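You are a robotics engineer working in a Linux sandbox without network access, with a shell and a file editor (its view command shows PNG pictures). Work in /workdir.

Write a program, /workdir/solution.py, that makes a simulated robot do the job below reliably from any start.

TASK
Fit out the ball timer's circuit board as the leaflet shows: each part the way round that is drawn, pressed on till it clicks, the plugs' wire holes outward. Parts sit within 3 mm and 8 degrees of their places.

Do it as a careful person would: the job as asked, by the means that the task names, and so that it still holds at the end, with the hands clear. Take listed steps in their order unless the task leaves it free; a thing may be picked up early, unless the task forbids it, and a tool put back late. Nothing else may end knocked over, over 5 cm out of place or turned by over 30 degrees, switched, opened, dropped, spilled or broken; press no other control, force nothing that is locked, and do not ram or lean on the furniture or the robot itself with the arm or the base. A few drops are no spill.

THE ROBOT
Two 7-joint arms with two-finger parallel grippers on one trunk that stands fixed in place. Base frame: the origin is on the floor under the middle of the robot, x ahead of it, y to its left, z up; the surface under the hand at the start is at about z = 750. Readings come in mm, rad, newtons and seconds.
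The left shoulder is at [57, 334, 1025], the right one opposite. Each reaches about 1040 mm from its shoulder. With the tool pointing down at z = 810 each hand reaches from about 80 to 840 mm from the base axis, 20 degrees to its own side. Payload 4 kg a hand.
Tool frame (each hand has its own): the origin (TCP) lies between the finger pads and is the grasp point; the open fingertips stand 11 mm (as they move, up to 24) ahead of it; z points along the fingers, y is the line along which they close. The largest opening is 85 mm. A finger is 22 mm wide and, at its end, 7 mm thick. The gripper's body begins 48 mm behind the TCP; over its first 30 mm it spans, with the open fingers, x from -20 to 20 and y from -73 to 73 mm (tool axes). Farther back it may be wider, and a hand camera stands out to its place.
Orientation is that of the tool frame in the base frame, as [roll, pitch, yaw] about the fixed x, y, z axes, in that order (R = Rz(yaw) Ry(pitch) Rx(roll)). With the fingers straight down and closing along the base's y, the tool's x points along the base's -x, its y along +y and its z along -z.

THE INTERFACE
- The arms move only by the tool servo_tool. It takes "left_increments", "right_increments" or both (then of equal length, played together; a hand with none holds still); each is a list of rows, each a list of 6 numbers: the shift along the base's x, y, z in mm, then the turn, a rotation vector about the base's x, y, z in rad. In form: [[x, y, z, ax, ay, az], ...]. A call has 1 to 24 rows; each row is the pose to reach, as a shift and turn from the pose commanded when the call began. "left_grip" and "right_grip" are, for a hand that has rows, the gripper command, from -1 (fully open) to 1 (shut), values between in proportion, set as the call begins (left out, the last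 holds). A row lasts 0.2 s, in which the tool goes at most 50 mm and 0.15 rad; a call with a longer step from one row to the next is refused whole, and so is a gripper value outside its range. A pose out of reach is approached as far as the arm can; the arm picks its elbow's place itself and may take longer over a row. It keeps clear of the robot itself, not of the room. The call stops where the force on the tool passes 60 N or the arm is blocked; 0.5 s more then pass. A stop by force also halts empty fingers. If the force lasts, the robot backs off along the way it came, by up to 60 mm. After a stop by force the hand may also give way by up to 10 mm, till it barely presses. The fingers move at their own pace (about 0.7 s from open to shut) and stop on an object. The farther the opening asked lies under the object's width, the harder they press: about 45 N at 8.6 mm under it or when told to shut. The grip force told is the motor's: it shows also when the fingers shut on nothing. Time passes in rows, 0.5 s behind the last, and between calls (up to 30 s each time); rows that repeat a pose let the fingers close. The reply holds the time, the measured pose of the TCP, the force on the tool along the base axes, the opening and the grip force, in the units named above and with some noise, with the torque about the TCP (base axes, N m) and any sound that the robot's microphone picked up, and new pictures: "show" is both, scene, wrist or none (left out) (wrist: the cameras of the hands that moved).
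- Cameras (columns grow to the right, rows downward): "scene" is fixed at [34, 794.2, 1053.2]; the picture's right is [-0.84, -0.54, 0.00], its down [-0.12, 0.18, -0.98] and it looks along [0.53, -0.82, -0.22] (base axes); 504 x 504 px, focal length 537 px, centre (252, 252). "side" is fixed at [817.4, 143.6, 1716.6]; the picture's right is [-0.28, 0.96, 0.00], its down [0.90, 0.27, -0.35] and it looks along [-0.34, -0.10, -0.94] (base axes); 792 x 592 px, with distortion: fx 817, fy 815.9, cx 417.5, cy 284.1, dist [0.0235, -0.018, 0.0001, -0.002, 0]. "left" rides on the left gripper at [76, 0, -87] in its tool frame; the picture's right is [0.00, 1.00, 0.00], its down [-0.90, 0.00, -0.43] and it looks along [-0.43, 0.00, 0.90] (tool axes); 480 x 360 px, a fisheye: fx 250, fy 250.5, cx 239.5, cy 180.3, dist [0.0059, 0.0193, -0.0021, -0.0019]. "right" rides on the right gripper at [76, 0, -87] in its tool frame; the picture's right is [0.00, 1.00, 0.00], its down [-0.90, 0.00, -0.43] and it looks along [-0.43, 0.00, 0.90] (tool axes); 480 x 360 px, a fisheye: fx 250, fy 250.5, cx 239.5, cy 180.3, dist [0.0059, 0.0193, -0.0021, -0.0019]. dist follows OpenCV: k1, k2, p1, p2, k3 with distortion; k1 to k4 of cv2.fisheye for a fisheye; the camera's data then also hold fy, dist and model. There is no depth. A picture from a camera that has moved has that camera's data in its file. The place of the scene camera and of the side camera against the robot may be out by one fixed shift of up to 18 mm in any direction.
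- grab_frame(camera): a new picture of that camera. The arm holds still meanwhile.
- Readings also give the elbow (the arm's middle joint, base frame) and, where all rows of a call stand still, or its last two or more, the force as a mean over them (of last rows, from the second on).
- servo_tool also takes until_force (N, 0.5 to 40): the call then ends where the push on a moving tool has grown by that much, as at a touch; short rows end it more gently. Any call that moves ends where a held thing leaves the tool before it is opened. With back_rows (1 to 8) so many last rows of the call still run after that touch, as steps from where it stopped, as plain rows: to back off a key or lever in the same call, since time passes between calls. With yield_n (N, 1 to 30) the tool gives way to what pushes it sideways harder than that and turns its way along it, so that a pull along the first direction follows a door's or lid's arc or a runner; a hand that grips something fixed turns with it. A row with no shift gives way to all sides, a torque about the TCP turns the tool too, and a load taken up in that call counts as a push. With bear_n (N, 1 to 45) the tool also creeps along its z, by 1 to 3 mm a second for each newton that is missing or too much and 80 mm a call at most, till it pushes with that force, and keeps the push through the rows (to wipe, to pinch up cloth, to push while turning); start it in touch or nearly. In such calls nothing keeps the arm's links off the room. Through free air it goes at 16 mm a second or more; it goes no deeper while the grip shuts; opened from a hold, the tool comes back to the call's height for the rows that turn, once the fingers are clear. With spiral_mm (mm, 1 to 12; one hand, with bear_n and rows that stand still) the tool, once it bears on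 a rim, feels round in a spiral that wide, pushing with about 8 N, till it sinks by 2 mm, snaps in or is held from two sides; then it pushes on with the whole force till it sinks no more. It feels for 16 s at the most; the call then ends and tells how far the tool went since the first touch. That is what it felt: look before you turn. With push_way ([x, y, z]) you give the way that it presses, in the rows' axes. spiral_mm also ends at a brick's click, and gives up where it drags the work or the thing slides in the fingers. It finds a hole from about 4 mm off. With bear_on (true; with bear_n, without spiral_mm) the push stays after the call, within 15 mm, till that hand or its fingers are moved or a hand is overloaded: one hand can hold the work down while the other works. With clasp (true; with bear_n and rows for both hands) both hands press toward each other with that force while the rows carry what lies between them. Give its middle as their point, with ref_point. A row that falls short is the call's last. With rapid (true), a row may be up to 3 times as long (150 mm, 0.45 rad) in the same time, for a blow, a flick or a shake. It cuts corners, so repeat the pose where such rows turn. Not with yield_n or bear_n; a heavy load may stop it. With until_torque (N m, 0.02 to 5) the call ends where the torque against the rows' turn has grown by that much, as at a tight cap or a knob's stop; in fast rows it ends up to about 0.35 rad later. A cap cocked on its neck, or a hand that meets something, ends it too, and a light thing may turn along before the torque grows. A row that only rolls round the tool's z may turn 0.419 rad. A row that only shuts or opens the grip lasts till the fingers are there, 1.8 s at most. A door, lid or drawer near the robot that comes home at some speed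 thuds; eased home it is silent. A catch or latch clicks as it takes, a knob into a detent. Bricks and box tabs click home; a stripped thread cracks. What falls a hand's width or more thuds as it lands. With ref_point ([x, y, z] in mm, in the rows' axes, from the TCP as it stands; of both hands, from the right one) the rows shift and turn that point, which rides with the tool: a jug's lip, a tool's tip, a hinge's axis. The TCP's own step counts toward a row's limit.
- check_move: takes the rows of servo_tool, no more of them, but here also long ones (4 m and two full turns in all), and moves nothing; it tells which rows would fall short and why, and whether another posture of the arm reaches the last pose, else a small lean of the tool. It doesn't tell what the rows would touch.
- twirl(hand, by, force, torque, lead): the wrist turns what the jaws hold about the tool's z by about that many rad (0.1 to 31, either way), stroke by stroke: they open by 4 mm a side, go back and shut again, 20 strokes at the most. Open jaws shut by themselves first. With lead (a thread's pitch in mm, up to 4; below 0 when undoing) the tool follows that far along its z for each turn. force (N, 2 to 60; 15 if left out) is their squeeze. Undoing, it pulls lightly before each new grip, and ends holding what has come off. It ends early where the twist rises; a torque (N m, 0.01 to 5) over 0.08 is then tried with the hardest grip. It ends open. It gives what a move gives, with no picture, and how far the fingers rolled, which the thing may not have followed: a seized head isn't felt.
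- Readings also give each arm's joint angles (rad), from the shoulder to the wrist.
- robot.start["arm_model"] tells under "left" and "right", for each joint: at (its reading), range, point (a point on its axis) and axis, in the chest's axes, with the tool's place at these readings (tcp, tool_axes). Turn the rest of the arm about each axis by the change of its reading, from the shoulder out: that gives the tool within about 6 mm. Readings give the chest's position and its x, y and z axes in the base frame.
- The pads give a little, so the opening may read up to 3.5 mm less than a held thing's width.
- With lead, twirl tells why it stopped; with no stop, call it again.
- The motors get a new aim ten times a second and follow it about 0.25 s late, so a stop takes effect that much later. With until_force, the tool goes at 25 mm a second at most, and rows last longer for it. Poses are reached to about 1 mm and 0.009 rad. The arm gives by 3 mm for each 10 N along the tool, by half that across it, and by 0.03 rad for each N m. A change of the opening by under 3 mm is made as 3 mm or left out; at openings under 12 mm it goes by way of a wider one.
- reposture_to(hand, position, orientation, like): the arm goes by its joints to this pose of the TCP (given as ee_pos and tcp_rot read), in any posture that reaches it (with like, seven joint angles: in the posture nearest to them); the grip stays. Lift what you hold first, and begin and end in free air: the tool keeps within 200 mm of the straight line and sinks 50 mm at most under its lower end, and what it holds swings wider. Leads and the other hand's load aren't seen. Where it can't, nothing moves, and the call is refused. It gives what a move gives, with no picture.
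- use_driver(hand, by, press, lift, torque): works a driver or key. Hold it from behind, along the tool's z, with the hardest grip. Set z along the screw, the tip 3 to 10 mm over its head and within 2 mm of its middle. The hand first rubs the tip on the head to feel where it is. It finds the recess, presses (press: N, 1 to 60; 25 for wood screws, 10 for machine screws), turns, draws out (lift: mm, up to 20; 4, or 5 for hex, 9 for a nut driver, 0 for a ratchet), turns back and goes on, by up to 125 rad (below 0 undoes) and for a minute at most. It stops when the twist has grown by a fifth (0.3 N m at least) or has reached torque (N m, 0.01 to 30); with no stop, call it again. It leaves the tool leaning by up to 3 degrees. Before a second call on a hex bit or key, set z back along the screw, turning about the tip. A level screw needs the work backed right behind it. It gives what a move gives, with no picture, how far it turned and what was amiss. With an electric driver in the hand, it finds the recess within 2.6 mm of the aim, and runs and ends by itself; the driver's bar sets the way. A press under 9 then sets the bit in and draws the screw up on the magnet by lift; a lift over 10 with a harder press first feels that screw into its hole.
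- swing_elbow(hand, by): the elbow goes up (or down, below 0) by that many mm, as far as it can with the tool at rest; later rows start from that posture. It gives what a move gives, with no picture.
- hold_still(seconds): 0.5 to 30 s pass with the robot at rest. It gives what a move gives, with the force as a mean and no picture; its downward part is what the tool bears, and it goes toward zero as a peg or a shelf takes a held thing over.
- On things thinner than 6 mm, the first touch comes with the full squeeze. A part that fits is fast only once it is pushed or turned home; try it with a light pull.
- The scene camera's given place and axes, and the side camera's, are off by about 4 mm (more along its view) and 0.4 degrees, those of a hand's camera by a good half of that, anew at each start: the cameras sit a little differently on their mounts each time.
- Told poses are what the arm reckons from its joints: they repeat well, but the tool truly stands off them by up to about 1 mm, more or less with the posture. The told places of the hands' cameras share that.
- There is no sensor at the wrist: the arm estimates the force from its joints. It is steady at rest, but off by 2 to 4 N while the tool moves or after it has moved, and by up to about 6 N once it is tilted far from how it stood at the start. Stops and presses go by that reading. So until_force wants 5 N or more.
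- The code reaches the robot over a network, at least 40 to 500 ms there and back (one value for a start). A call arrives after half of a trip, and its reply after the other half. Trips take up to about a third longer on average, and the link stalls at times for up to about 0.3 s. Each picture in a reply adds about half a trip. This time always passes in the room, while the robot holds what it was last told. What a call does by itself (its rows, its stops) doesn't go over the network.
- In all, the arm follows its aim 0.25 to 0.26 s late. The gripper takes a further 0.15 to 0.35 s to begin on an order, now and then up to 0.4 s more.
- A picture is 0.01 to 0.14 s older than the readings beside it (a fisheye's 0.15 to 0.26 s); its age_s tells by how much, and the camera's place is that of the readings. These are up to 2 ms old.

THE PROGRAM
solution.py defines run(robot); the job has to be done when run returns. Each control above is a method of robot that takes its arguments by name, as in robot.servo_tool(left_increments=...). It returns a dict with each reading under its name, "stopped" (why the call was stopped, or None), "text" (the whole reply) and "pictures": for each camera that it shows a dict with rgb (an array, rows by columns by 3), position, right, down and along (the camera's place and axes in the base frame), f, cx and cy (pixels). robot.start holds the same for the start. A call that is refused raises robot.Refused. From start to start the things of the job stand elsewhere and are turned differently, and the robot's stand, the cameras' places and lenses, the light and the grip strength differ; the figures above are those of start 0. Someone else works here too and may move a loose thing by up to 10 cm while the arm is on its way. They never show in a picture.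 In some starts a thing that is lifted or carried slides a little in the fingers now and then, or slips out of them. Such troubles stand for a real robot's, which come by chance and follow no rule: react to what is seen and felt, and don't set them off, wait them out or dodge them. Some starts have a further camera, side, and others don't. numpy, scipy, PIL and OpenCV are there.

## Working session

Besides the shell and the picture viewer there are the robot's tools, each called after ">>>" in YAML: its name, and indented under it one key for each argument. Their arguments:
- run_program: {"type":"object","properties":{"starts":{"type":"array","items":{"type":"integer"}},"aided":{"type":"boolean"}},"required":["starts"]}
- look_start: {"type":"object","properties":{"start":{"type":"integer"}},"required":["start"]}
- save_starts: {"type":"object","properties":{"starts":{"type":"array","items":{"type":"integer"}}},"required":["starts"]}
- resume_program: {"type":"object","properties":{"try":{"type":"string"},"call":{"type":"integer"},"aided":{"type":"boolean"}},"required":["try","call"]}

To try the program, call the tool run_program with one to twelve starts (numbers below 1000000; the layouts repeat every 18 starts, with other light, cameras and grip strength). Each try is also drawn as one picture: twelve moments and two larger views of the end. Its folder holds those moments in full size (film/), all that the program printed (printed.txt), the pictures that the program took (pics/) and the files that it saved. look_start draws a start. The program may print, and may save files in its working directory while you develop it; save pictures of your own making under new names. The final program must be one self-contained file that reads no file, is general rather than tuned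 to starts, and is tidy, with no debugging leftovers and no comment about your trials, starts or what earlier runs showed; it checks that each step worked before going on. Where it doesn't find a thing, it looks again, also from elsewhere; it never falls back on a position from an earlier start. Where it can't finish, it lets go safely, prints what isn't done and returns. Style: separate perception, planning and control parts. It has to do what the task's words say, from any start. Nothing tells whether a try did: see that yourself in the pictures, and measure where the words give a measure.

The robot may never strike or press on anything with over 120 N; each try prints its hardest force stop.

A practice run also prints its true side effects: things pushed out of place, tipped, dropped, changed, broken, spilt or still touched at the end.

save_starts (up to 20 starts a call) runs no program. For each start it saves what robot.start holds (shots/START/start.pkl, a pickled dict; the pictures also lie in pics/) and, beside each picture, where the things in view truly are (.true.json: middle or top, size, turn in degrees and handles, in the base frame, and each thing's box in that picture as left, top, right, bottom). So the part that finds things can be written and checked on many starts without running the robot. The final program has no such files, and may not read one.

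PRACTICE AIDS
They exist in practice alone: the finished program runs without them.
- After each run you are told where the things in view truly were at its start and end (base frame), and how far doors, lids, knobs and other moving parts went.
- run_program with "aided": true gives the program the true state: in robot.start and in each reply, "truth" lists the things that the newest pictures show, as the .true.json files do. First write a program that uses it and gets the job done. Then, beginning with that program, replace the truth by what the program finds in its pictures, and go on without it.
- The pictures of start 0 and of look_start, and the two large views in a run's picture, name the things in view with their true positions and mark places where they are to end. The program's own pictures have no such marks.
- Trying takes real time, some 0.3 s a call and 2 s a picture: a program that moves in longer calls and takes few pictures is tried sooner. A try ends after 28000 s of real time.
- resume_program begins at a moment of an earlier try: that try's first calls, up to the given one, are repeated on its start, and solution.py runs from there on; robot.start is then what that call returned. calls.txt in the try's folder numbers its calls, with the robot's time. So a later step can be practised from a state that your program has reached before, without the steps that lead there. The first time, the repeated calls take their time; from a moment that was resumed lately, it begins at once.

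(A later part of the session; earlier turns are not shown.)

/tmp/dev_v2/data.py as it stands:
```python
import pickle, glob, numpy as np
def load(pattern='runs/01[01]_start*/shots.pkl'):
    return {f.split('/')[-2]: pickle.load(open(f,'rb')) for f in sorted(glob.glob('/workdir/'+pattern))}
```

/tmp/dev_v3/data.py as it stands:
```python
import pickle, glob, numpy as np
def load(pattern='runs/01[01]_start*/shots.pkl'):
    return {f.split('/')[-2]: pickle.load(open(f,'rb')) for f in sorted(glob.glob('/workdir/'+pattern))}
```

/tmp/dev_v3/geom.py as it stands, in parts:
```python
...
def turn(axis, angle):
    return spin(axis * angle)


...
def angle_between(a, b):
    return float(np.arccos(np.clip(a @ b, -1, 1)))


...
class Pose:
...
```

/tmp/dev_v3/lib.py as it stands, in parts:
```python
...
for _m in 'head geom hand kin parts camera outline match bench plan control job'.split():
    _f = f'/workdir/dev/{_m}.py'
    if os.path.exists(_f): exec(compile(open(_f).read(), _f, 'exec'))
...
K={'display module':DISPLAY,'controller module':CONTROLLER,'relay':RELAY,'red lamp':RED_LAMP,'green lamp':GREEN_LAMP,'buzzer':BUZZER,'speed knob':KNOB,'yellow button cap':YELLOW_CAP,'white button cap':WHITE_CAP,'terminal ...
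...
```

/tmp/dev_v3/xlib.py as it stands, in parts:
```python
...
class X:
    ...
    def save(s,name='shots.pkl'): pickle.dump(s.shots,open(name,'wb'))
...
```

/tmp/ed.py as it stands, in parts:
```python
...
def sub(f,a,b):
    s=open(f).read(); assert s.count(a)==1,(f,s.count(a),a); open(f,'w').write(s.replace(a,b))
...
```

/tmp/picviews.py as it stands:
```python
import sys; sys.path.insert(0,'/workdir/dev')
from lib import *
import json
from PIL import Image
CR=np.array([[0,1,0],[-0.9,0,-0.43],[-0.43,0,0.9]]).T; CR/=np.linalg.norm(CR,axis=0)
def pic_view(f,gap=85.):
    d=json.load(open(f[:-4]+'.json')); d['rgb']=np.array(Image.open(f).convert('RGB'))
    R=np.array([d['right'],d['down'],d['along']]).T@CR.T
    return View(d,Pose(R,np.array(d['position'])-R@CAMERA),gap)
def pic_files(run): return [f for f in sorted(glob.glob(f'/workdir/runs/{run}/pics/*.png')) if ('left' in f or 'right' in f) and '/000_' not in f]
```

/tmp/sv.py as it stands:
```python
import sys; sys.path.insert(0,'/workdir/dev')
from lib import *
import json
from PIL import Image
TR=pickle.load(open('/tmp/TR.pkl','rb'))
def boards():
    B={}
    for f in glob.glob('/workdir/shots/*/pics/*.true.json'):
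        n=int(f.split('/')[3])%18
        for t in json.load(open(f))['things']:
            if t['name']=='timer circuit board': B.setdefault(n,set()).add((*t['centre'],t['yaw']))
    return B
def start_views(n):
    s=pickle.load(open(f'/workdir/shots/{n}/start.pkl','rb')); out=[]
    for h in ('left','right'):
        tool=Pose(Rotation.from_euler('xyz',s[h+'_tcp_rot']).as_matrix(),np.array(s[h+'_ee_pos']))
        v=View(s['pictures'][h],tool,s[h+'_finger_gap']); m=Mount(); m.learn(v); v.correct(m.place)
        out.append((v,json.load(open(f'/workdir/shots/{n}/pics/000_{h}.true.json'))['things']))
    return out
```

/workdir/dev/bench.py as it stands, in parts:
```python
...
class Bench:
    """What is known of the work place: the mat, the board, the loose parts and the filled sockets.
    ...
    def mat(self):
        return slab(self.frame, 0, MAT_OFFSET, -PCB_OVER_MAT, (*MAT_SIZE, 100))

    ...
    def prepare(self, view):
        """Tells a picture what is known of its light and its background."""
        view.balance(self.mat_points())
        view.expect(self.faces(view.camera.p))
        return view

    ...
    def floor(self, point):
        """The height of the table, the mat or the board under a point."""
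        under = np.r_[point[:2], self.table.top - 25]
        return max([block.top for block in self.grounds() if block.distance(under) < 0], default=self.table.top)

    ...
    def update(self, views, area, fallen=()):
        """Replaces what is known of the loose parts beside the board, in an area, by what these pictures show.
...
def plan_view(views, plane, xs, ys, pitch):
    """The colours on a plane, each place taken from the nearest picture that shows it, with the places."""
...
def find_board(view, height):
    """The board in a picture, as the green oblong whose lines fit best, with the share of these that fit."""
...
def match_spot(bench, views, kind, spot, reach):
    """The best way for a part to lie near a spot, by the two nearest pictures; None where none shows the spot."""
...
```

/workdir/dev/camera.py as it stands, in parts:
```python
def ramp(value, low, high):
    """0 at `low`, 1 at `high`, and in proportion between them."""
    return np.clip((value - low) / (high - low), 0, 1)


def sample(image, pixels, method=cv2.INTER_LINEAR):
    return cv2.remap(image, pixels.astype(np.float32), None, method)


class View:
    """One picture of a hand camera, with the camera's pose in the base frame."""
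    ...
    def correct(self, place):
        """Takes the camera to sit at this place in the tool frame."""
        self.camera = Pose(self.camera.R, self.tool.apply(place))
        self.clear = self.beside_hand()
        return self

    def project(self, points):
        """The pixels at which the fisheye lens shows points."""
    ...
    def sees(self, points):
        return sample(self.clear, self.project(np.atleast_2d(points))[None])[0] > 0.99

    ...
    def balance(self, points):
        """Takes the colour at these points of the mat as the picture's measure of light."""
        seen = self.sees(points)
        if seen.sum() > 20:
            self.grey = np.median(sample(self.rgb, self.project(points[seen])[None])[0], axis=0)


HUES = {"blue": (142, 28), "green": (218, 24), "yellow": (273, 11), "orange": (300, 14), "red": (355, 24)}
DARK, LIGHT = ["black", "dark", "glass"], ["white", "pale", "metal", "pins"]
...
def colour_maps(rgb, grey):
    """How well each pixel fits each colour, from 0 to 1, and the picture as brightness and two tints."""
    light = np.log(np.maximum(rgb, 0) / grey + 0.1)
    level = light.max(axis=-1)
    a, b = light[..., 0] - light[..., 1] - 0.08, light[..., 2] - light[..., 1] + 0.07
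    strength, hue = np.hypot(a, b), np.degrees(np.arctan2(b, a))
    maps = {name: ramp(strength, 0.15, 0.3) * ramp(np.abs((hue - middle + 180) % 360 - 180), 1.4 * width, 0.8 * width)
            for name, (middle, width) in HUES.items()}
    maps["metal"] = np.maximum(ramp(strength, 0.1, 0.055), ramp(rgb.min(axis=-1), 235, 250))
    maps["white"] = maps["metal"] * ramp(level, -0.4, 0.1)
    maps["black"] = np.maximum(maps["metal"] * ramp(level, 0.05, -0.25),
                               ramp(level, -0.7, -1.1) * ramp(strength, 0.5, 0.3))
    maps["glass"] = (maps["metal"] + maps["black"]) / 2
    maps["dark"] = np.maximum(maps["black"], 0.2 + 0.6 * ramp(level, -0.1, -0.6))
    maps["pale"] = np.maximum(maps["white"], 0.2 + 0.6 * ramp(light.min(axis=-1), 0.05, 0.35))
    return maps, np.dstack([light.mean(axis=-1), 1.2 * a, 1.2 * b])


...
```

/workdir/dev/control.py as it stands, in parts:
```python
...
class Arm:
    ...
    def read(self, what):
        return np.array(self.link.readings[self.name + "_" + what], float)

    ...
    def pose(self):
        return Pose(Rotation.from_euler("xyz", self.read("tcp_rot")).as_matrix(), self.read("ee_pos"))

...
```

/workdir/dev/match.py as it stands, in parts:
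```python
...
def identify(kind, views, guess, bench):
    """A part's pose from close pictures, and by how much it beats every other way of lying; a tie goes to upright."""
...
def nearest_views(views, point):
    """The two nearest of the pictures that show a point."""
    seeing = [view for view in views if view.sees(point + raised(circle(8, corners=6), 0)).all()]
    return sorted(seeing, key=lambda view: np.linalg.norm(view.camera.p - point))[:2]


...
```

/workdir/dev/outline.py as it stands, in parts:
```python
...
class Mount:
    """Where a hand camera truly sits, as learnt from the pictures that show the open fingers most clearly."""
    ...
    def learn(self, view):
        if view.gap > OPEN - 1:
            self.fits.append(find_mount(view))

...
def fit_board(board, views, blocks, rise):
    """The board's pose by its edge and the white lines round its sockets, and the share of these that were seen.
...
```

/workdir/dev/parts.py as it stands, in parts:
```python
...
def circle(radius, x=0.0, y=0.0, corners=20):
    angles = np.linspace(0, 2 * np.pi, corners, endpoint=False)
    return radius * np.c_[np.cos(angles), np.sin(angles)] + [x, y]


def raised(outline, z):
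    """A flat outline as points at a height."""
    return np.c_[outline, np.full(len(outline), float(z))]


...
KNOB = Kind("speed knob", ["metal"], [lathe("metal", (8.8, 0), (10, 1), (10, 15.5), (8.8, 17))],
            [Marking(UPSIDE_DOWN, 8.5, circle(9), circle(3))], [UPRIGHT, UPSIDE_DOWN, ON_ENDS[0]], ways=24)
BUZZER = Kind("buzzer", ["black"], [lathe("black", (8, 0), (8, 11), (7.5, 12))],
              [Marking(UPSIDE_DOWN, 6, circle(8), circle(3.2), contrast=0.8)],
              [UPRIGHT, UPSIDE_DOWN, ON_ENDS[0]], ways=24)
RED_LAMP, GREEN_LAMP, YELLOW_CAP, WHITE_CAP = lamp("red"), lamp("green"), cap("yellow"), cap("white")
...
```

View /tmp/v.png

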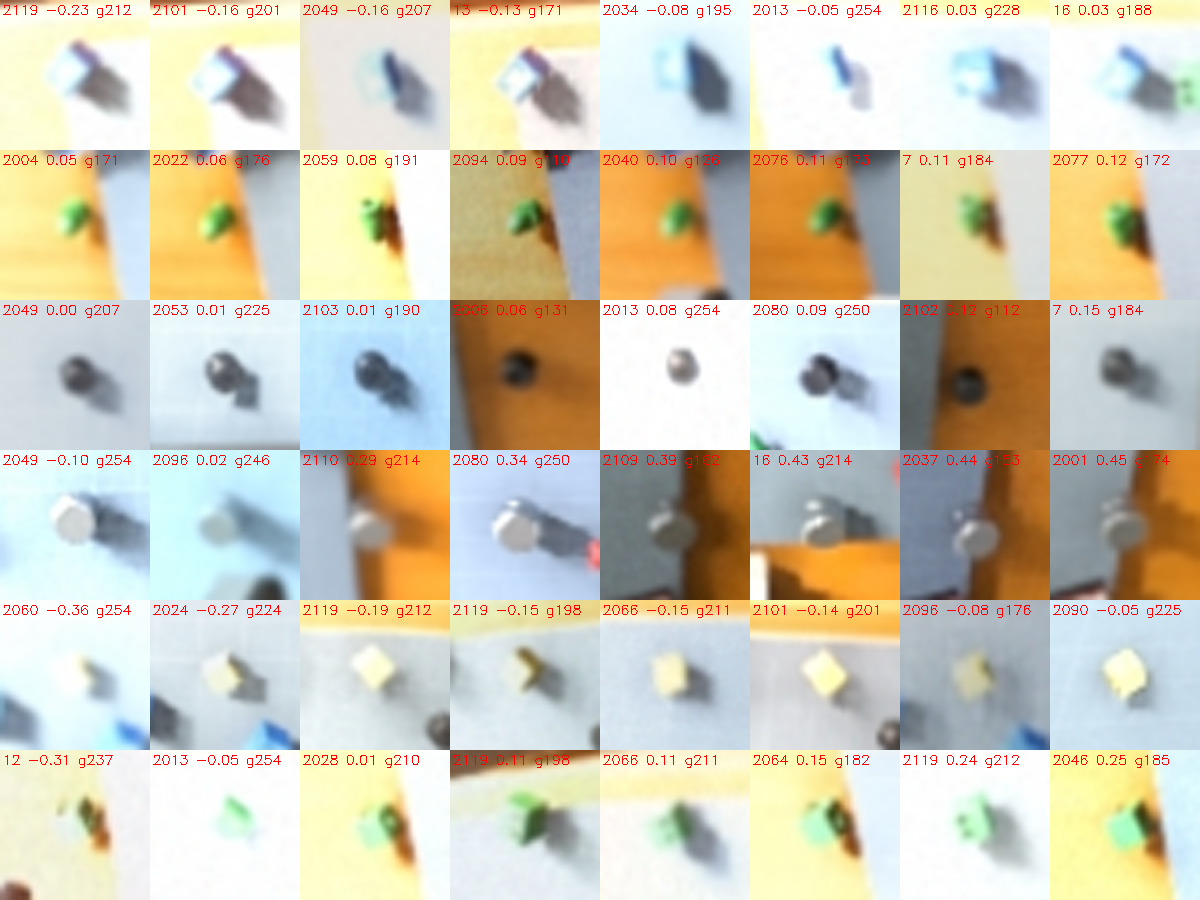

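```bash
cd /workdir; rm -rf /tmp/dev_v4; cp -r dev /tmp/dev_v4; cat /tmp/ed.py; cat > /tmp/c2.py <<'E'
# survey finder on the pics of any run, against the start truth
exec(open('/tmp/picviews.py').read())
if os.environ.get('OLD'): exec(open('/tmp/dev_v4/camera.py').read())
TR={}
for f in glob.glob('/workdir/shots/*/pics/*.true.json'):
    n=int(f.split('/')[3])%18
    for t in json.load(open(f))['things']:
        if t['name'] in K: TR.setdefault(n,{})[tuple(t['centre'])]=K[t['name']]
for r in sorted(sum([glob.glob('/workdir/runs/'+a) for a in sys.argv[1:]],[])):
    n=int(r.split('start')[1]); F=pic_files(r.split('/')[-1])[:7]; M={'left':Mount(),'right':Mount()}
    V=[pic_view(f) for f in F]; H=['left' if 'left' in f else 'right' for f in F]
    for v,h in zip(V,H): M[h].learn(v)
    for v,h in zip(V,H): v.correct(M[h].place)
    B,sh=find_board(V[0],774); bench=Bench(B); V=[bench.prepare(v) for v in V[1:]]
    B,sh=fit_board(B,V,[],4); bench=Bench(B); bench.update(V,bench.PARTS_AREA)
    T=dict(TR[n%18]); ok=[];bad=[];q={}
    for p in bench.loose:
        m=[c for c,k in T.items() if k is p.kind and np.linalg.norm(p.pose.p-c)<9]
        if m:
            ok.append(f'{p.kind.name[:3]}{p.quality:.2f}') if p.quality<.45 else 0; q[p.kind]=p.quality
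            for c in m: T.pop(c)
        else: bad.append(f'{p.kind.name[:5]}{p.quality:.2f}')
    print(n,f'{sh:.2f}','k/w/b',*[f'{q.get(k,0):.2f}' for k in (KNOB,WHITE_CAP,BUZZER)],'weak',*ok,'FALSE',*bad,'MISSED',*[k.name for c,k in T.items()],flush=True)
E
python3 - <<'E'
exec(open('/tmp/ed.py').read())
sub('camera.py','''    maps["metal"] = np.maximum(ramp(strength, 0.1, 0.055), ramp(rgb.min(axis=-1), 235, 250))
''','''    warmth = (a - b) / np.sqrt(2)
    off_grey = np.hypot(np.minimum(warmth, 0.45 * warmth), (a + b) / np.sqrt(2))  # the room's own light is warm
    maps["metal"] = np.maximum(ramp(off_grey, 0.1, 0.055), ramp(rgb.min(axis=-1), 235, 250))
''')
E
(OLD=1 python3 /tmp/c2.py '026_*' > /tmp/o_old.txt &  python3 /tmp/c2.py '026_*' > /tmp/o_new.txt; wait); cat /tmp/o_old.txt; echo; cat /tmp/o_new.txt
```

```text
import os; os.chdir('/workdir/dev')
def sub(f,a,b):
    s=open(f).read(); assert s.count(a)==1,(f,s.count(a),a); open(f,'w').write(s.replace(a,b))
def between(f,a,b,new):
    s=open(f).read(); i=s.index(a); j=s.index(b,i) if b else len(s); open(f,'w').write(s[:i]+new+s[j:])
1008 0.89 k/w/b 0.82 0.84 0.69 weak FALSE contr0.23 displ0.12 MISSED
1009 0.73 k/w/b 0.91 0.80 0.61 weak dis0.41 rel0.45 FALSE yello0.27 MISSED
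1010 0.84 k/w/b 0.73 0.80 0.59 weak con0.41 ter0.43 FALSE contr0.43 yello0.49 speed0.13 MISSED
1011 0.88 k/w/b 0.91 0.87 0.46 weak FALSE MISSED
1012 0.90 k/w/b 0.63 1.00 0.62 weak con0.37 FALSE contr0.18 MISSED
1013 0.89 k/w/b 0.92 0.94 0.66 weak gre0.35 FALSE MISSED
1014 0.84 k/w/b 0.94 0.47 0.61 weak gre0.37 FALSE contr0.23 contr0.12 MISSED
1015 0.87 k/w/b 0.81 0.77 0.68 weak dis0.39 rel0.39 gre0.34 FALSE MISSED
1016 0.88 k/w/b 0.88 0.89 0.33 weak con0.43 buz0.33 FALSE MISSED

1008 0.89 k/w/b 0.82 0.84 0.69 weak FALSE contr0.23 displ0.12 MISSED
1009 0.73 k/w/b 0.91 0.80 0.61 weak dis0.41 rel0.45 FALSE yello0.27 MISSED
1010 0.84 k/w/b 0.73 0.80 0.59 weak con0.41 ter0.43 FALSE contr0.43 yello0.49 speed0.13 MISSED
1011 0.88 k/w/b 0.91 0.87 0.46 weak FALSE MISSED
1012 0.90 k/w/b 0.63 1.00 0.62 weak con0.37 FALSE contr0.18 MISSED
1013 0.89 k/w/b 0.92 0.94 0.66 weak gre0.35 FALSE MISSED
1014 0.84 k/w/b 0.94 0.47 0.61 weak gre0.37 FALSE contr0.23 contr0.12 MISSED
1015 0.87 k/w/b 0.81 0.77 0.68 weak dis0.39 rel0.39 gre0.34 FALSE MISSED
1016 0.88 k/w/b 0.88 0.89 0.33 weak con0.43 buz0.33 FALSE MISSED
```

```bash
cd /workdir; sed -i "s#^if os.environ.get('OLD').*##" /tmp/c2.py; python3 - <<'E'
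s=open('/workdir/dev/lib.py').read()
s=s.replace("_f = f'/workdir/dev/{_m}.py'","_f = f\"{os.environ.get('SRC', '/workdir/dev')}/{_m}.py\"")
open('/workdir/dev/lib.py','w').write(s)
E
(SRC=/tmp/dev_v4 python3 /tmp/c2.py '026_*' '025_*' '024_*' '023_*' '022_*' > /tmp/o_old.txt &  python3 /tmp/c2.py '026_*' '025_*' '024_*' '023_*' '022_*' > /tmp/o_new.txt; wait); paste -d'\n' /tmp/o_old.txt /tmp/o_new.txt | uniq
```

```text
42 0.76 k/w/b 0.50 0.19 0.46 weak dis0.39 ter0.45 whi0.19 gre0.16 FALSE contr0.24 contr0.11 MISSED
42 0.76 k/w/b 0.77 0.40 0.46 weak dis0.45 ter0.45 whi0.40 gre0.16 FALSE contr0.30 contr0.11 MISSED
43 0.72 k/w/b 0.83 0.63 0.55 weak dis0.39 rel0.40 gre0.27 FALSE MISSED
43 0.72 k/w/b 0.83 0.81 0.55 weak rel0.40 gre0.27 FALSE MISSED
47 0.86 k/w/b 0.91 0.76 0.62 weak dis0.37 FALSE contr0.19 MISSED
47 0.86 k/w/b 0.91 0.76 0.62 weak dis0.42 FALSE contr0.19 MISSED
52 0.82 k/w/b 0.74 0.88 0.68 weak dis0.36 FALSE buzze0.10 MISSED
52 0.82 k/w/b 0.74 0.89 0.68 weak dis0.44 FALSE MISSED
49 0.82 k/w/b 0.63 0.88 0.64 weak dis0.44 con0.45 FALSE MISSED
49 0.82 k/w/b 0.68 0.88 0.64 weak FALSE MISSED
50 0.83 k/w/b 0.79 0.64 0.39 weak dis0.38 buz0.39 ter0.26 FALSE MISSED
50 0.83 k/w/b 0.79 0.70 0.47 weak dis0.41 ter0.26 FALSE MISSED
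51 0.80 k/w/b 0.69 0.84 0.66 weak dis0.38 rel0.42 FALSE MISSED
51 0.80 k/w/b 0.69 0.84 0.66 weak dis0.39 rel0.42 FALSE speed0.12 MISSED
53 0.89 k/w/b 0.87 0.96 0.50 weak dis0.34 FALSE contr0.15 MISSED
53 0.89 k/w/b 0.88 0.97 0.54 weak dis0.43 FALSE contr0.16 MISSED
54 0.90 k/w/b 0.84 0.82 0.73 weak FALSE MISSED
54 0.90 k/w/b 0.84 0.85 0.73 weak FALSE MISSED
55 0.88 k/w/b 0.79 0.87 0.64 weak dis0.32 FALSE MISSED
55 0.88 k/w/b 0.79 0.89 0.64 weak dis0.41 FALSE MISSED
57 0.89 k/w/b 0.68 0.83 0.44 weak ter0.44 buz0.44 FALSE MISSED
57 0.89 k/w/b 0.78 0.83 0.49 weak ter0.44 FALSE speed0.14 MISSED
58 0.65 k/w/b 0.63 0.00 0.70 weak dis0.33 con0.28 FALSE speed0.65 MISSED white button cap
58 0.65 k/w/b 0.80 0.00 0.70 weak dis0.39 con0.28 FALSE speed0.65 MISSED white button cap
56 0.64 k/w/b 0.73 0.55 0.52 weak dis0.45 rel0.32 FALSE contr0.29 MISSED
56 0.64 k/w/b 0.73 0.76 0.52 weak rel0.32 FALSE contr0.29 MISSED
59 0.80 k/w/b 0.74 0.78 0.62 weak dis0.44 gre0.36 FALSE contr0.21 MISSED
59 0.80 k/w/b 0.74 0.78 0.62 weak gre0.36 FALSE contr0.22 speed0.18 MISSED
62 0.80 k/w/b 0.79 0.85 0.17 weak dis0.30 con0.36 yel0.38 buz0.17 FALSE MISSED
62 0.80 k/w/b 0.79 0.85 0.26 weak dis0.37 con0.37 yel0.38 buz0.26 FALSE MISSED
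63 0.87 k/w/b 0.78 0.86 0.76 weak FALSE displ0.28 contr0.23 buzze0.23 speed0.12 buzze0.11 MISSED
63 0.87 k/w/b 0.82 0.86 0.76 weak FALSE displ0.33 contr0.29 buzze0.23 speed0.14 buzze0.11 MISSED
64 0.62 k/w/b 0.84 0.94 0.68 weak dis0.38 FALSE contr0.31 displ0.17 MISSED
64 0.62 k/w/b 0.84 0.94 0.69 weak FALSE contr0.37 displ0.12 speed0.19 MISSED
66 0.88 k/w/b 0.91 0.83 0.67 weak con0.44 FALSE contr0.24 green0.52 MISSED terminal plug
66 0.88 k/w/b 0.95 0.83 0.67 weak con0.44 FALSE contr0.25 green0.52 MISSED terminal plug
69 0.87 k/w/b 0.91 0.87 0.70 weak dis0.39 FALSE MISSED
71 0.84 k/w/b 0.72 0.88 0.45 weak FALSE MISSED
71 0.84 k/w/b 0.73 0.88 0.48 weak FALSE MISSED
1008 0.89 k/w/b 0.82 0.84 0.69 weak FALSE MISSED
1008 0.89 k/w/b 0.82 0.84 0.69 weak FALSE contr0.23 displ0.12 MISSED
1009 0.73 k/w/b 0.91 0.80 0.61 weak dis0.30 rel0.45 FALSE yello0.27 MISSED
1009 0.73 k/w/b 0.91 0.80 0.61 weak dis0.41 rel0.45 FALSE yello0.27 MISSED
1010 0.84 k/w/b 0.73 0.64 0.59 weak con0.41 ter0.43 FALSE contr0.43 yello0.49 MISSED
1010 0.84 k/w/b 0.73 0.80 0.59 weak con0.41 ter0.43 FALSE contr0.43 yello0.49 speed0.13 MISSED
1011 0.88 k/w/b 0.78 0.83 0.41 weak dis0.39 buz0.41 FALSE MISSED
1011 0.88 k/w/b 0.91 0.87 0.46 weak FALSE MISSED
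1012 0.90 k/w/b 0.00 0.87 0.62 weak con0.37 FALSE contr0.18 MISSED speed knob
1012 0.90 k/w/b 0.63 1.00 0.62 weak con0.37 FALSE contr0.18 MISSED
1013 0.89 k/w/b 0.92 0.94 0.66 weak gre0.35 FALSE MISSED
1014 0.84 k/w/b 0.94 0.37 0.61 weak dis0.41 whi0.37 gre0.37 FALSE contr0.23 contr0.12 MISSED
1014 0.84 k/w/b 0.94 0.47 0.61 weak gre0.37 FALSE contr0.23 contr0.12 MISSED
1015 0.87 k/w/b 0.81 0.54 0.68 weak dis0.31 rel0.39 gre0.34 FALSE MISSED
1015 0.87 k/w/b 0.81 0.77 0.68 weak dis0.39 rel0.39 gre0.34 FALSE MISSED
1016 0.88 k/w/b 0.88 0.88 0.26 weak dis0.39 con0.42 buz0.26 FALSE MISSED
1016 0.88 k/w/b 0.88 0.89 0.33 weak con0.43 buz0.33 FALSE MISSED
```

```bash
cd /workdir; cat > /tmp/k4.py <<'E'
exec(open('/tmp/picviews.py').read())
TR={}
for f in glob.glob('/workdir/shots/*/pics/*.true.json'):
    n=int(f.split('/')[3])%18
    for t in json.load(open(f))['things']:
        if t['name'] in K: TR.setdefault(n,{})[tuple(t['centre'])]=K[t['name']]
rows=[]
for run,kind in [('022_start42',WHITE_CAP),('026_start1014',WHITE_CAP),('022_start42',GREEN_LAMP),('025_start62',BUZZER),('026_start1016',BUZZER),('024_start58',WHITE_CAP),('022_start43',GREEN_LAMP)]:
    n=int(run.split('start')[1]); P=np.array([c for c,k in TR[n%18].items() if k is kind][0],float)
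    V=[pic_view(f) for f in pic_files(run)]
    S=nearest_views(V[1:7],P); C=[v for v in V[7:] if v.sees(P)[0] and np.linalg.norm(v.camera.p-P)<200][:5]
    tiles=[]
    for v in S+C:
        d=np.linalg.norm(v.camera.p-P); u=v.project(P); h=int(250*30/d)
        c=cv2.getRectSubPix(v.rgb,(2*h,2*h),tuple(map(float,u)))
        c=cv2.resize(c,(160,160),interpolation=cv2.INTER_CUBIC).clip(0,255).astype(np.uint8)
        cv2.putText(c,f'{n} d{d:.0f}',(2,14),0,.45,(255,0,0),1); tiles.append(c)
    tiles+=[tiles[0]*0]*(7-len(tiles)); rows.append(np.hstack(tiles)); print(run,P)
Image.fromarray(np.vstack(rows)).save('/tmp/v.png')
E
python3 /tmp/k4.py
```

```text
022_start42 [470.  23. 762.]
026_start1014 [470.  23. 762.]
022_start42 [ 599. -295.  760.]
025_start62 [788. 277. 756.]
026_start1016 [788. 277. 756.]
024_start58 [597. 318. 762.]
022_start43 [ 540. -394.  756.]
```

View /tmp/v.png

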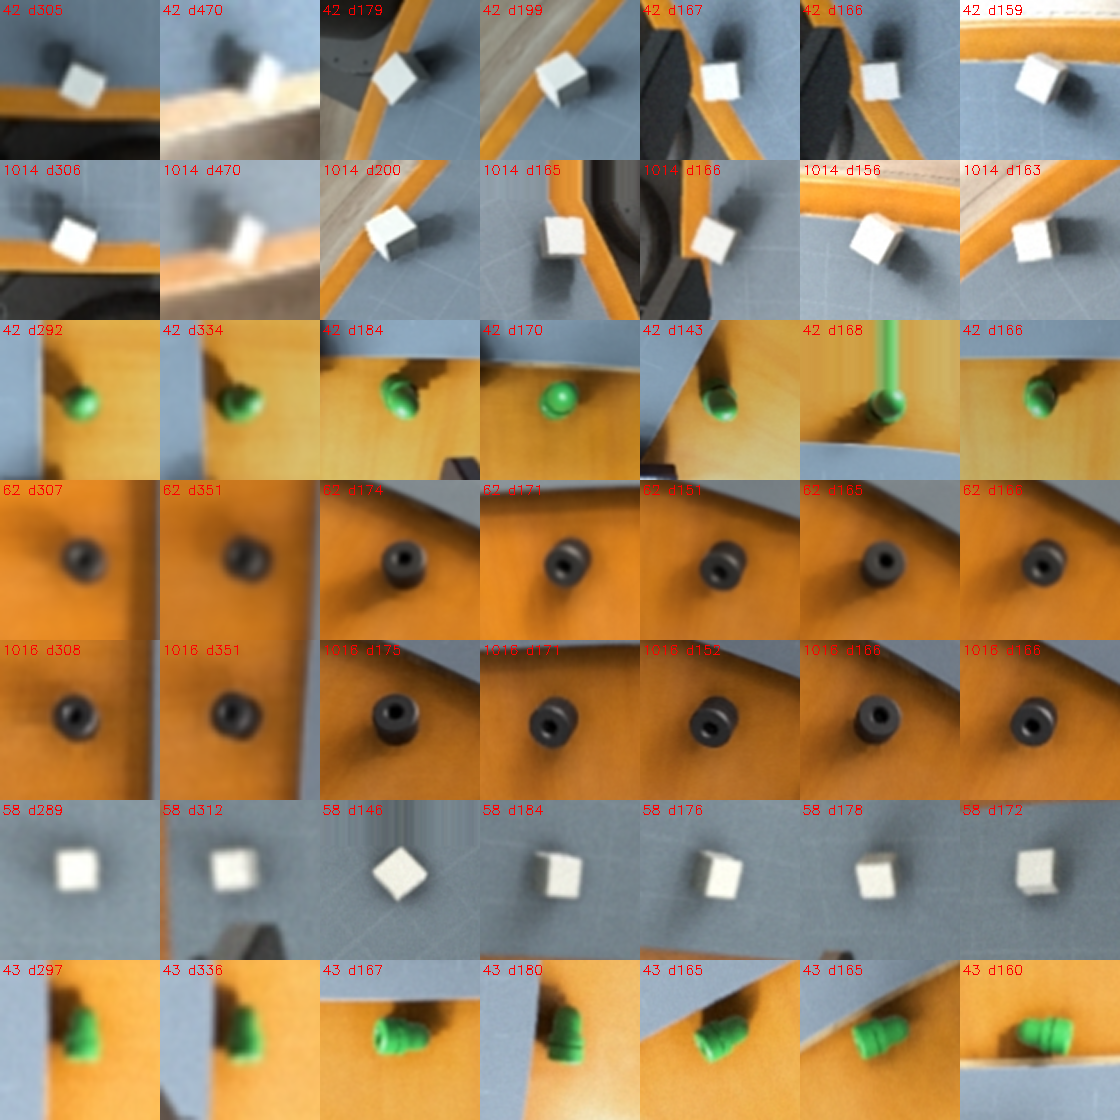

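```bash
cd /workdir; cat > /tmp/s4.py <<'E'
# builds a set of (start, kind, place, view data) for colour tuning
exec(open('/tmp/picviews.py').read()); exec(open('/tmp/sv.py').read())
BO={k:list(v)[0] for k,v in boards().items()}
TR={}
for f in glob.glob('/workdir/shots/*/pics/*.true.json'):
    n=int(f.split('/')[3])%18
    for t in json.load(open(f))['things']:
        if t['name'] in K: TR.setdefault(n,{})[tuple(t['centre'])]=t
def pack(v): return dict(rgb=v.rgb.astype(np.uint8),right=v.camera.R[:,0],down=v.camera.R[:,1],along=v.camera.R[:,2],position=v.camera.p,f=v.focal[0],fy=v.focal[1],cx=v.centre[0],cy=v.centre[1],dist=v.dist,tool=(v.tool.R,v.tool.p),gap=v.gap)
D=[]
for n in list(range(18))+list(range(2000,2120)):
    c=BO[n%18]
    D.append(dict(n=n,src='start',board=c,views=[pack(v) for v,_ in start_views(n)],things=list(TR[n%18].values())))
seen=set()
for r in sorted(glob.glob('/workdir/runs/02[2-6]_*')):
    n=int(r.split('start')[1]); F=pic_files(r.split('/')[-1])[1:7]; M={'left':Mount(),'right':Mount()}
    V=[pic_view(f) for f in F]; H=['left' if 'left' in f else 'right' for f in F]
    for v,h in zip(V,H): M[h].learn(v)
    for v,h in zip(V,H): v.correct(M[h].place)
    D.append(dict(n=n,src='run',board=BO[n%18],views=[pack(v) for v in V],things=list(TR[n%18].values())))
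pickle.dump(D,open('/tmp/D.pkl','wb'))
E
python3 /tmp/s4.py
cat > /tmp/s5.py <<'E'
import sys; sys.path.insert(0,'/workdir/dev')
from lib import *
D=pickle.load(open('/tmp/D.pkl','rb'))
def scene(d):
    c=d['board']; B=Bench(Pose(turn(Z,-np.pi/2),np.array([c[0],c[1],774.])))
    return B,[B.prepare(View(p,Pose(*p['tool']),p['gap'])) for p in d['views']]
def contrast_of(image):
    smooth = cv2.GaussianBlur(image, (0, 0), 3.5)
    contrast = smooth - cv2.morphologyEx(smooth, cv2.MORPH_OPEN, cv2.getStructuringElement(cv2.MORPH_ELLIPSE, (31, 31)))
    ridges = [cv2.morphologyEx(smooth, cv2.MORPH_OPEN, np.ones(shape)) for shape in ((1, 61), (61, 1))]
    return cv2.GaussianBlur(np.minimum(contrast, smooth - np.maximum(*ridges)), (0, 0), 2)
def cases(names):
    for d in D:
        B,V=scene(d)
        for t in d['things']:
            k=K[t['name']]; P=np.array(t['centre'],float)
            if not any(x in k.name for x in names): continue
            W=[v for v in nearest_views(V,P) if v.sees(P+raised(circle(20,corners=8),0)).all()][:1]
            if W and np.linalg.norm(W[0].camera.p-P)<470 and W[0].grey.max()<230: yield d,B,W,k,P,B.floor(P)<B.mat.top
if __name__=='__main__':
    R={}
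    for d,B,W,k,P,wood in cases(sys.argv[1:]):
        light,pts=plan_view(W,Pose(B.frame.R,np.r_[P[:2],766]),(-45,46),(-45,46),1.0)
        maps,_=colour_maps(light,1.0); c=contrast_of(np.max([maps[x] for x in k.colours],axis=0))[36:55,36:55].max()
        m=match_spot(B,W,k,P,5)
        R.setdefault((k.name,wood),[]).append((c,m.share,d['n']))
    for (k,wood),r in sorted(R.items()):
        r=np.array(r); print(f'{k:18}','wood' if wood else 'mat ',f'{len(r):3}','contrast',np.percentile(r[:,0],[0,3,10,50]),'share',np.percentile(r[:,1],[0,3,10,50]),'worst',r[np.argsort(r[:,1])[:3],2].astype(int))
E
(python3 /tmp/s5.py lamp buzzer cap knob > /tmp/a.txt & python3 /tmp/s5.py relay plug displ contr > /tmp/b.txt; wait); cat /tmp/a.txt /tmp/b.txt
```

```text
buzzer             mat  101 contrast [0.26 0.67 0.73 0.81] share [0.01 0.34 0.43 0.55] worst [2103    7 2037]
buzzer             wood   6 contrast [0.6  0.6  0.61 0.68] share [0.24 0.25 0.3  0.4 ] worst [2102   62 1016]
green lamp         mat   90 contrast [0.66 0.73 0.8  0.9 ] share [0.35 0.43 0.59 0.81] worst [2082 2028 2046]
green lamp         wood  14 contrast [0.44 0.45 0.48 0.63] share [0.08 0.08 0.1  0.25] worst [2059 2094 2077]
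red lamp           mat   98 contrast [0.75 0.76 0.86 0.9 ] share [0.55 0.59 0.69 0.83] worst [  71   71 1010]
red lamp           wood  10 contrast [0.78 0.78 0.78 0.8 ] share [0.51 0.51 0.51 0.59] worst [   8    8 2006]
speed knob         mat  106 contrast [0.74 0.79 0.82 0.88] share [0.49 0.58 0.66 0.76] worst [  16 2101 2051]
speed knob         wood   4 contrast [0.9  0.9  0.9  0.91] share [0.68 0.68 0.69 0.77] worst [1012 2002 2056]
white button cap   mat   85 contrast [0.03 0.64 0.76 0.9 ] share [0.49 0.62 0.73 0.86] worst [2119   16   42]
white button cap   wood  10 contrast [0.8  0.8  0.81 0.82] share [0.6  0.61 0.64 0.78] worst [2095 2113 2041]
yellow button cap  mat   95 contrast [0.   0.35 0.84 0.9 ] share [-0.19  0.22  0.58  0.81] worst [2119 2066 2101]
yellow button cap  wood  10 contrast [0.81 0.82 0.84 0.91] share [0.73 0.74 0.76 0.79] worst [2085 2034 2031]
controller         mat  109 contrast [0.68 0.69 0.74 0.86] share [0.23 0.28 0.33 0.47] worst [  14   14 2040]
display            mat  107 contrast [0.4  0.44 0.48 0.67] share [0.35 0.38 0.39 0.46] worst [  42   62 2092]
display            wood   2 contrast [0.79 0.79 0.79 0.81] share [0.45 0.45 0.45 0.45] worst [1009   55]
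relay              mat  179 contrast [0.1  0.51 0.69 0.8 ] share [-0.23  0.04  0.32  0.72] worst [2119 2101   13]
terminal plug      mat  170 contrast [0.74 0.84 0.86 0.91] share [0.11 0.39 0.65 0.84] worst [2066 2119   16]
terminal plug      wood   5 contrast [0.82 0.83 0.83 0.85] share [0.25 0.27 0.29 0.48] worst [2046 2082   66]
```

```bash
cd /workdir; cat > /tmp/s6.py <<'E'
exec(open('/tmp/s5.py').read().split("if __name__")[0])
import lib
C=[c for c in cases(['green lamp','plug','yellow'])]
# hue of the middle of each part, and of the wood
H={}
for d,B,W,k,P,wood in C:
    v=W[0]; pts=P+np.vstack([raised(circle(3,corners=8),0),raised(circle(3,corners=8),3)])
    l=np.log(sample(v.rgb,v.project(pts)[None])[0]/v.grey+.1); a,b=l[:,0]-l[:,1]-.08,l[:,2]-l[:,1]+.07
    H.setdefault((k.name,wood),[]).append(np.median(np.degrees(np.arctan2(b,a))%360))
    if wood:
        pts=P+raised(circle(25,corners=24),-6); pts=pts[[B.floor(p)<B.mat.top for p in pts]]
        l=np.log(sample(v.rgb,v.project(pts)[None])[0]/v.grey+.1); a,b=l[:,0]-l[:,1]-.08,l[:,2]-l[:,1]+.07
        H.setdefault(('wood',wood),[]).append(np.median(np.degrees(np.arctan2(b,a))%360))
for k,h in sorted(H.items()): print(k,np.percentile(h,[0,3,10,50,90,97,100]).round())
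C=[c for c in C if c[3] is not YELLOW_CAP and (c[5] or c[0]['n']%3==0)]
for g in [(218,24),(224,28),(228,30),(232,32)]:
    lib.HUES['green']=g; R={}
    for d,B,W,k,P,wood in C: R.setdefault((k.name,wood),[]).append(match_spot(B,W,k,P,5).share)
    print(g,*[f'{k[0][:5]} {int(k[1])} {np.percentile(r,[0,10,50])}' for k,r in sorted(R.items())])
E
python3 /tmp/s6.py
```

```text
('green lamp', np.False_) [203. 208. 211. 215. 218. 219. 219.]
('green lamp', np.True_) [221. 221. 222. 234. 242. 249. 253.]
('terminal plug', np.False_) [205. 213. 215. 217. 219. 221. 223.]
('terminal plug', np.True_) [217. 217. 218. 219. 222. 222. 223.]
('wood', np.True_) [255. 274. 283. 292. 294. 296. 300.]
('yellow button cap', np.False_) [251. 264. 269. 274. 278. 280. 280.]
('yellow button cap', np.True_) [269. 270. 272. 276. 278. 278. 278.]
(218, 24) green 0 [0.35 0.45 0.8 ] green 1 [0.08 0.1  0.25] termi 0 [0.36 0.73 0.85] termi 1 [0.25 0.29 0.48]
(224, 28) green 0 [0.35 0.45 0.8 ] green 1 [0.25 0.27 0.37] termi 0 [0.35 0.74 0.85] termi 1 [0.36 0.41 0.57]
(228, 30) green 0 [0.35 0.45 0.79] green 1 [0.34 0.37 0.43] termi 0 [0.35 0.75 0.85] termi 1 [0.43 0.47 0.62]
(232, 32) green 0 [0.35 0.45 0.79] green 1 [0.43 0.46 0.51] termi 0 [0.32 0.75 0.85] termi 1 [0.5  0.54 0.66]
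```

```bash
cd /workdir; python3 - <<'E'
exec(open('/tmp/ed.py').read())
sub('camera.py','''HUES = {"blue": (142, 28), "green": (218, 24), "yellow": (273, 11), "orange": (300, 14), "red": (355, 24)}''',
'''HUES = {"blue": (142, 28), "green": (228, 30), "yellow": (273, 11), "red": (355, 24)}''')
sub('camera.py','''        seen = self.sees(points)
        if seen.sum() > 20:
            self.grey = np.median(sample(self.rgb, self.project(points[seen])[None])[0], axis=0)
''','''        colours = sample(self.rgb, self.project(points)[None])[0]
        usable = self.sees(points) & (colours.max(axis=1) < 245)
        if usable.sum() > 20:
            self.grey = np.median(colours[usable], axis=0)
''')
E
cat > /tmp/d4.py <<'E'
exec(open('/tmp/d3.py').read().split("if __name__")[0])
R={}
for f in sys.argv[2:]:
    for k,B,V,kind,t,c,on in cases(f):
        rng=np.random.default_rng(k)
        p=identify(kind,V[:2],c+rng.normal(0,1.5,3),B)
        tilt=np.degrees(angle_between(p.pose.R[:,2],Z)); e=np.linalg.norm(p.pose.p-c); per=360/kind.ways
        dy=0 if kind.round or t['tilt']>30 else (np.degrees(np.arctan2(p.pose.R[1,0],p.pose.R[0,0]))-t['yaw']+per/2)%per-per/2
        R[f,k,kind.name,tuple(c)]=(p.quality,min(p.margin,99),abs(tilt-t['tilt']),e,abs(dy),'board' if on else 'wood' if B.floor(c)<B.mat.top else 'mat')
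pickle.dump(R,open(sys.argv[1],'wb'))
E
RUNS=$(cd runs; ls -d 02[2-5]_*); time (SRC=/tmp/dev_v4 python3 /tmp/d4.py /tmp/r_old.pkl $RUNS & python3 /tmp/d4.py /tmp/r_new.pkl $RUNS; wait)
cat > /tmp/d5.py <<'E'
import pickle,sys,numpy as np
np.set_printoptions(suppress=True,precision=2,linewidth=170)
A,B=(pickle.load(open(f,'rb')) for f in sys.argv[1:3])
for g in sorted({(k[2],v[5]) for k,v in A.items()}):
    o=[]
    for R in (A,B):
        r=np.array([v[:5] for k,v in R.items() if (k[2],v[5])==g]); bad=(r[:,2]>12)|(r[:,3]>3)|(r[:,4]>10)
        o.append(f'q {r[:,0].min():.2f} {np.median(r[:,0]):.2f} m {np.median(r[:,1]):.0f} e {np.median(r[:,3]):.1f} bad {bad.sum()} sure-bad {(bad&(r[:,1]>9)).sum()}')
    print(f'{g[0][:10]:10} {g[1]:5} {len(r):3}',*o,sep=' | ')
E
python3 /tmp/d5.py /tmp/r_old.pkl /tmp/r_new.pkl
```

```text
Still running in the background as job /tmp/bash_jobs.1000/a8b66b492241 (pid 8806).
```

```bash
cat /tmp/bash_jobs.1000/a8b66b492241/stdout /tmp/bash_jobs.1000/a8b66b492241/stderr
```

```text
buzzer     board   2 | q 0.27 0.32 m 9 e 2.9 bad 1 sure-bad 0 | q 0.27 0.32 m 9 e 2.9 bad 1 sure-bad 0
buzzer     mat    36 | q 0.47 0.68 m 19 e 0.8 bad 1 sure-bad 0 | q 0.47 0.68 m 19 e 0.8 bad 1 sure-bad 0
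buzzer     wood    2 | q 0.42 0.51 m 25 e 1.8 bad 0 sure-bad 0 | q 0.49 0.58 m 25 e 1.8 bad 0 sure-bad 0
controller board   6 | q 0.40 0.46 m 99 e 1.0 bad 1 sure-bad 0 | q 0.40 0.46 m 99 e 1.0 bad 1 sure-bad 0
controller mat    37 | q 0.51 0.63 m 99 e 1.0 bad 1 sure-bad 1 | q 0.48 0.64 m 99 e 1.0 bad 1 sure-bad 1
display    board   3 | q 0.30 0.33 m 48 e 1.9 bad 0 sure-bad 0 | q 0.32 0.43 m 52 e 1.9 bad 0 sure-bad 0
display    mat    30 | q 0.18 0.52 m 99 e 1.1 bad 2 sure-bad 0 | q 0.21 0.56 m 99 e 1.1 bad 2 sure-bad 0
display    wood    1 | q 0.51 0.51 m 99 e 0.1 bad 0 sure-bad 0 | q 0.61 0.61 m 99 e 0.5 bad 0 sure-bad 0
green lamp board   3 | q 0.21 0.27 m 30 e 1.1 bad 0 sure-bad 0 | q 0.21 0.27 m 30 e 1.1 bad 0 sure-bad 0
green lamp mat    53 | q 0.66 0.75 m 84 e 0.9 bad 0 sure-bad 0 | q 0.66 0.75 m 85 e 0.9 bad 0 sure-bad 0
green lamp wood    3 | q 0.38 0.53 m 75 e 0.9 bad 0 sure-bad 0 | q 0.52 0.62 m 80 e 0.9 bad 0 sure-bad 0
red lamp   board   5 | q 0.66 0.69 m 76 e 0.6 bad 1 sure-bad 1 | q 0.66 0.69 m 76 e 0.6 bad 1 sure-bad 1
red lamp   mat    58 | q 0.56 0.75 m 86 e 0.9 bad 0 sure-bad 0 | q 0.56 0.75 m 86 e 0.9 bad 0 sure-bad 0
red lamp   wood    1 | q 0.64 0.64 m 73 e 2.4 bad 0 sure-bad 0 | q 0.64 0.64 m 73 e 2.4 bad 0 sure-bad 0
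relay      board   7 | q 0.69 0.77 m 0 e 0.6 bad 0 sure-bad 0 | q 0.69 0.77 m 0 e 0.6 bad 0 sure-bad 0
relay      mat    57 | q 0.54 0.81 m 61 e 0.9 bad 1 sure-bad 0 | q 0.54 0.80 m 61 e 0.9 bad 1 sure-bad 0
speed knob board   1 | q 0.51 0.51 m 18 e 0.5 bad 0 sure-bad 0 | q 0.57 0.57 m 18 e 0.5 bad 0 sure-bad 0
speed knob mat    26 | q 0.34 0.78 m 19 e 0.8 bad 0 sure-bad 0 | q 0.57 0.79 m 19 e 0.8 bad 0 sure-bad 0
speed knob wood    1 | q 0.77 0.77 m 18 e 1.2 bad 0 sure-bad 0 | q 0.85 0.85 m 20 e 1.1 bad 0 sure-bad 0
terminal p board   5 | q 0.39 0.53 m 37 e 0.9 bad 0 sure-bad 0 | q 0.39 0.53 m 37 e 0.9 bad 0 sure-bad 0
terminal p mat    52 | q 0.67 0.81 m 26 e 0.9 bad 0 sure-bad 0 | q 0.71 0.81 m 26 e 0.9 bad 0 sure-bad 0
terminal p wood    3 | q 0.52 0.52 m 2 e 1.4 bad 1 sure-bad 0 | q 0.62 0.62 m 2 e 1.3 bad 1 sure-bad 0
white butt board   2 | q 0.56 0.59 m 0 e 0.5 bad 0 sure-bad 0 | q 0.58 0.61 m 0 e 0.5 bad 0 sure-bad 0
white butt mat    25 | q 0.63 0.76 m 16 e 0.8 bad 0 sure-bad 0 | q 0.68 0.78 m 16 e 0.8 bad 0 sure-bad 0
white butt wood    2 | q 0.69 0.71 m 8 e 0.8 bad 0 sure-bad 0 | q 0.76 0.79 m 9 e 0.8 bad 0 sure-bad 0
yellow but board   3 | q 0.71 0.74 m 16 e 0.8 bad 0 sure-bad 0 | q 0.71 0.74 m 16 e 0.8 bad 0 sure-bad 0
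yellow but mat    34 | q 0.66 0.80 m 14 e 1.1 bad 1 sure-bad 0 | q 0.66 0.81 m 14 e 1.1 bad 1 sure-bad 0
yellow but wood    3 | q 0.73 0.85 m 16 e 0.6 bad 0 sure-bad 0 | q 0.73 0.85 m 16 e 0.6 bad 0 sure-bad 0

real	11m0.853s
user	21m21.156s
sys	0m1.572s
```

```bash
cd /workdir; python3 - <<'E'
import pickle,numpy as np
R=pickle.load(open('/tmp/r_new.pkl','rb'))
for k,v in R.items():
    if v[2]>12 or v[3]>3 or v[4]>10 or (v[0]<.4 and v[5]!='board'): print(k[0],k[1],k[2],np.array(k[3]),'q %.2f m %.0f dt %.0f e %.1f dy %.0f %s'%v)
E
(python3 /tmp/c2.py '026_*' '025_*' > /tmp/o1.txt &  python3 /tmp/c2.py '024_*' '023_*' '022_*' '01[34]_*' > /tmp/o2.txt; wait); cat /tmp/o1.txt /tmp/o2.txt
```

```text
023_start49 160 terminal plug [720. -60. 763.] q 0.69 m 2 dt 70 e 1.3 dy 0 wood
023_start51 25 display [646. 170. 782.] q 0.21 m 0 dt 66 e 10.8 dy 0 mat
023_start51 78 controller [650. 109. 775.] q 0.48 m 99 dt 3 e 6.7 dy 0 mat
023_start51 200 display [555.  18. 782.] q 0.25 m 1 dt 47 e 13.9 dy 0 mat
024_start54 69 relay [570. -49. 769.] q 0.54 m 0 dt 66 e 4.7 dy 0 mat
024_start57 48 red lamp [804.  61. 781.] q 0.70 m 51 dt 14 e 0.6 dy 0 board
024_start57 104 buzzer [755.   4. 783.] q 0.27 m 0 dt 73 e 3.8 dy 0 board
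024_start58 17 controller [684.   1. 783.] q 0.47 m 5 dt 42 e 3.8 dy 0 board
024_start58 99 yellow button cap [667. 119. 765.] q 0.66 m 7 dt 148 e 1.1 dy 0 mat
025_start62 66 buzzer [ 653. -192.  763.] q 0.69 m 4 dt 180 e 2.5 dy 0 mat
56 0.62 k/w/b 0.73 0.75 0.51 weak rel0.32 FALSE contr0.28 MISSED
59 0.80 k/w/b 0.74 0.80 0.63 weak FALSE contr0.22 speed0.18 MISSED
62 0.81 k/w/b 0.79 0.85 0.25 weak dis0.37 con0.37 yel0.38 buz0.25 FALSE MISSED
63 0.87 k/w/b 0.82 0.86 0.76 weak FALSE displ0.33 contr0.29 buzze0.24 speed0.14 buzze0.12 MISSED
64 0.62 k/w/b 0.84 0.94 0.68 weak FALSE contr0.34 displ0.11 speed0.19 MISSED
66 0.87 k/w/b 0.95 0.83 0.67 weak ter0.34 FALSE contr0.25 MISSED
69 0.89 k/w/b 0.91 0.87 0.70 weak dis0.39 FALSE MISSED
71 0.83 k/w/b 0.73 0.88 0.48 weak FALSE MISSED
1008 0.89 k/w/b 0.82 0.84 0.69 weak FALSE contr0.23 displ0.12 MISSED
1009 0.74 k/w/b 0.91 0.80 0.61 weak dis0.41 rel0.45 FALSE yello0.27 MISSED
1010 0.84 k/w/b 0.73 0.80 0.59 weak con0.41 ter0.42 FALSE contr0.43 speed0.13 MISSED
1011 0.88 k/w/b 0.91 0.87 0.46 weak FALSE MISSED
1012 0.90 k/w/b 0.63 1.00 0.62 weak con0.37 FALSE contr0.18 MISSED
1013 0.89 k/w/b 0.92 0.94 0.66 weak FALSE MISSED
1014 0.84 k/w/b 0.94 0.47 0.61 weak FALSE contr0.23 contr0.12 MISSED
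1015 0.86 k/w/b 0.81 0.77 0.68 weak dis0.39 rel0.38 FALSE MISSED
1016 0.88 k/w/b 0.88 0.89 0.33 weak con0.43 buz0.33 FALSE MISSED
22 0.67 k/w/b 0.84 0.98 0.75 weak con0.37 FALSE MISSED
39 0.91 k/w/b 0.69 0.81 0.45 weak rel0.42 buz0.45 FALSE white0.53 MISSED
38 0.80 k/w/b 0.74 0.80 0.56 weak con0.41 FALSE contr0.19 MISSED
41 0.58 k/w/b 0.88 0.82 0.60 weak FALSE displ0.13 speed0.25 MISSED
44 0.85 k/w/b 0.75 0.86 0.26 weak dis0.39 con0.34 buz0.26 FALSE MISSED
48 0.74 k/w/b 0.95 0.83 0.72 weak dis0.44 con0.44 FALSE MISSED
42 0.76 k/w/b 0.77 0.40 0.46 weak dis0.44 ter0.42 whi0.40 gre0.37 FALSE contr0.25 contr0.11 MISSED
43 0.72 k/w/b 0.83 0.81 0.55 weak rel0.40 gre0.42 FALSE MISSED
47 0.86 k/w/b 0.91 0.76 0.62 weak dis0.42 FALSE contr0.19 MISSED
52 0.82 k/w/b 0.74 0.89 0.69 weak dis0.44 FALSE MISSED
49 0.81 k/w/b 0.68 0.88 0.64 weak FALSE MISSED
50 0.82 k/w/b 0.79 0.70 0.47 weak dis0.40 ter0.34 FALSE MISSED
51 0.80 k/w/b 0.69 0.84 0.65 weak dis0.39 rel0.42 FALSE speed0.12 MISSED
53 0.89 k/w/b 0.88 0.97 0.54 weak dis0.44 FALSE contr0.16 MISSED
54 0.90 k/w/b 0.84 0.85 0.73 weak FALSE MISSED
55 0.88 k/w/b 0.79 0.89 0.64 weak dis0.41 FALSE yello0.36 MISSED
57 0.90 k/w/b 0.78 0.83 0.49 weak FALSE speed0.14 MISSED
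58 0.65 k/w/b 0.80 0.00 0.70 weak dis0.39 con0.28 FALSE speed0.65 MISSED white button cap
```

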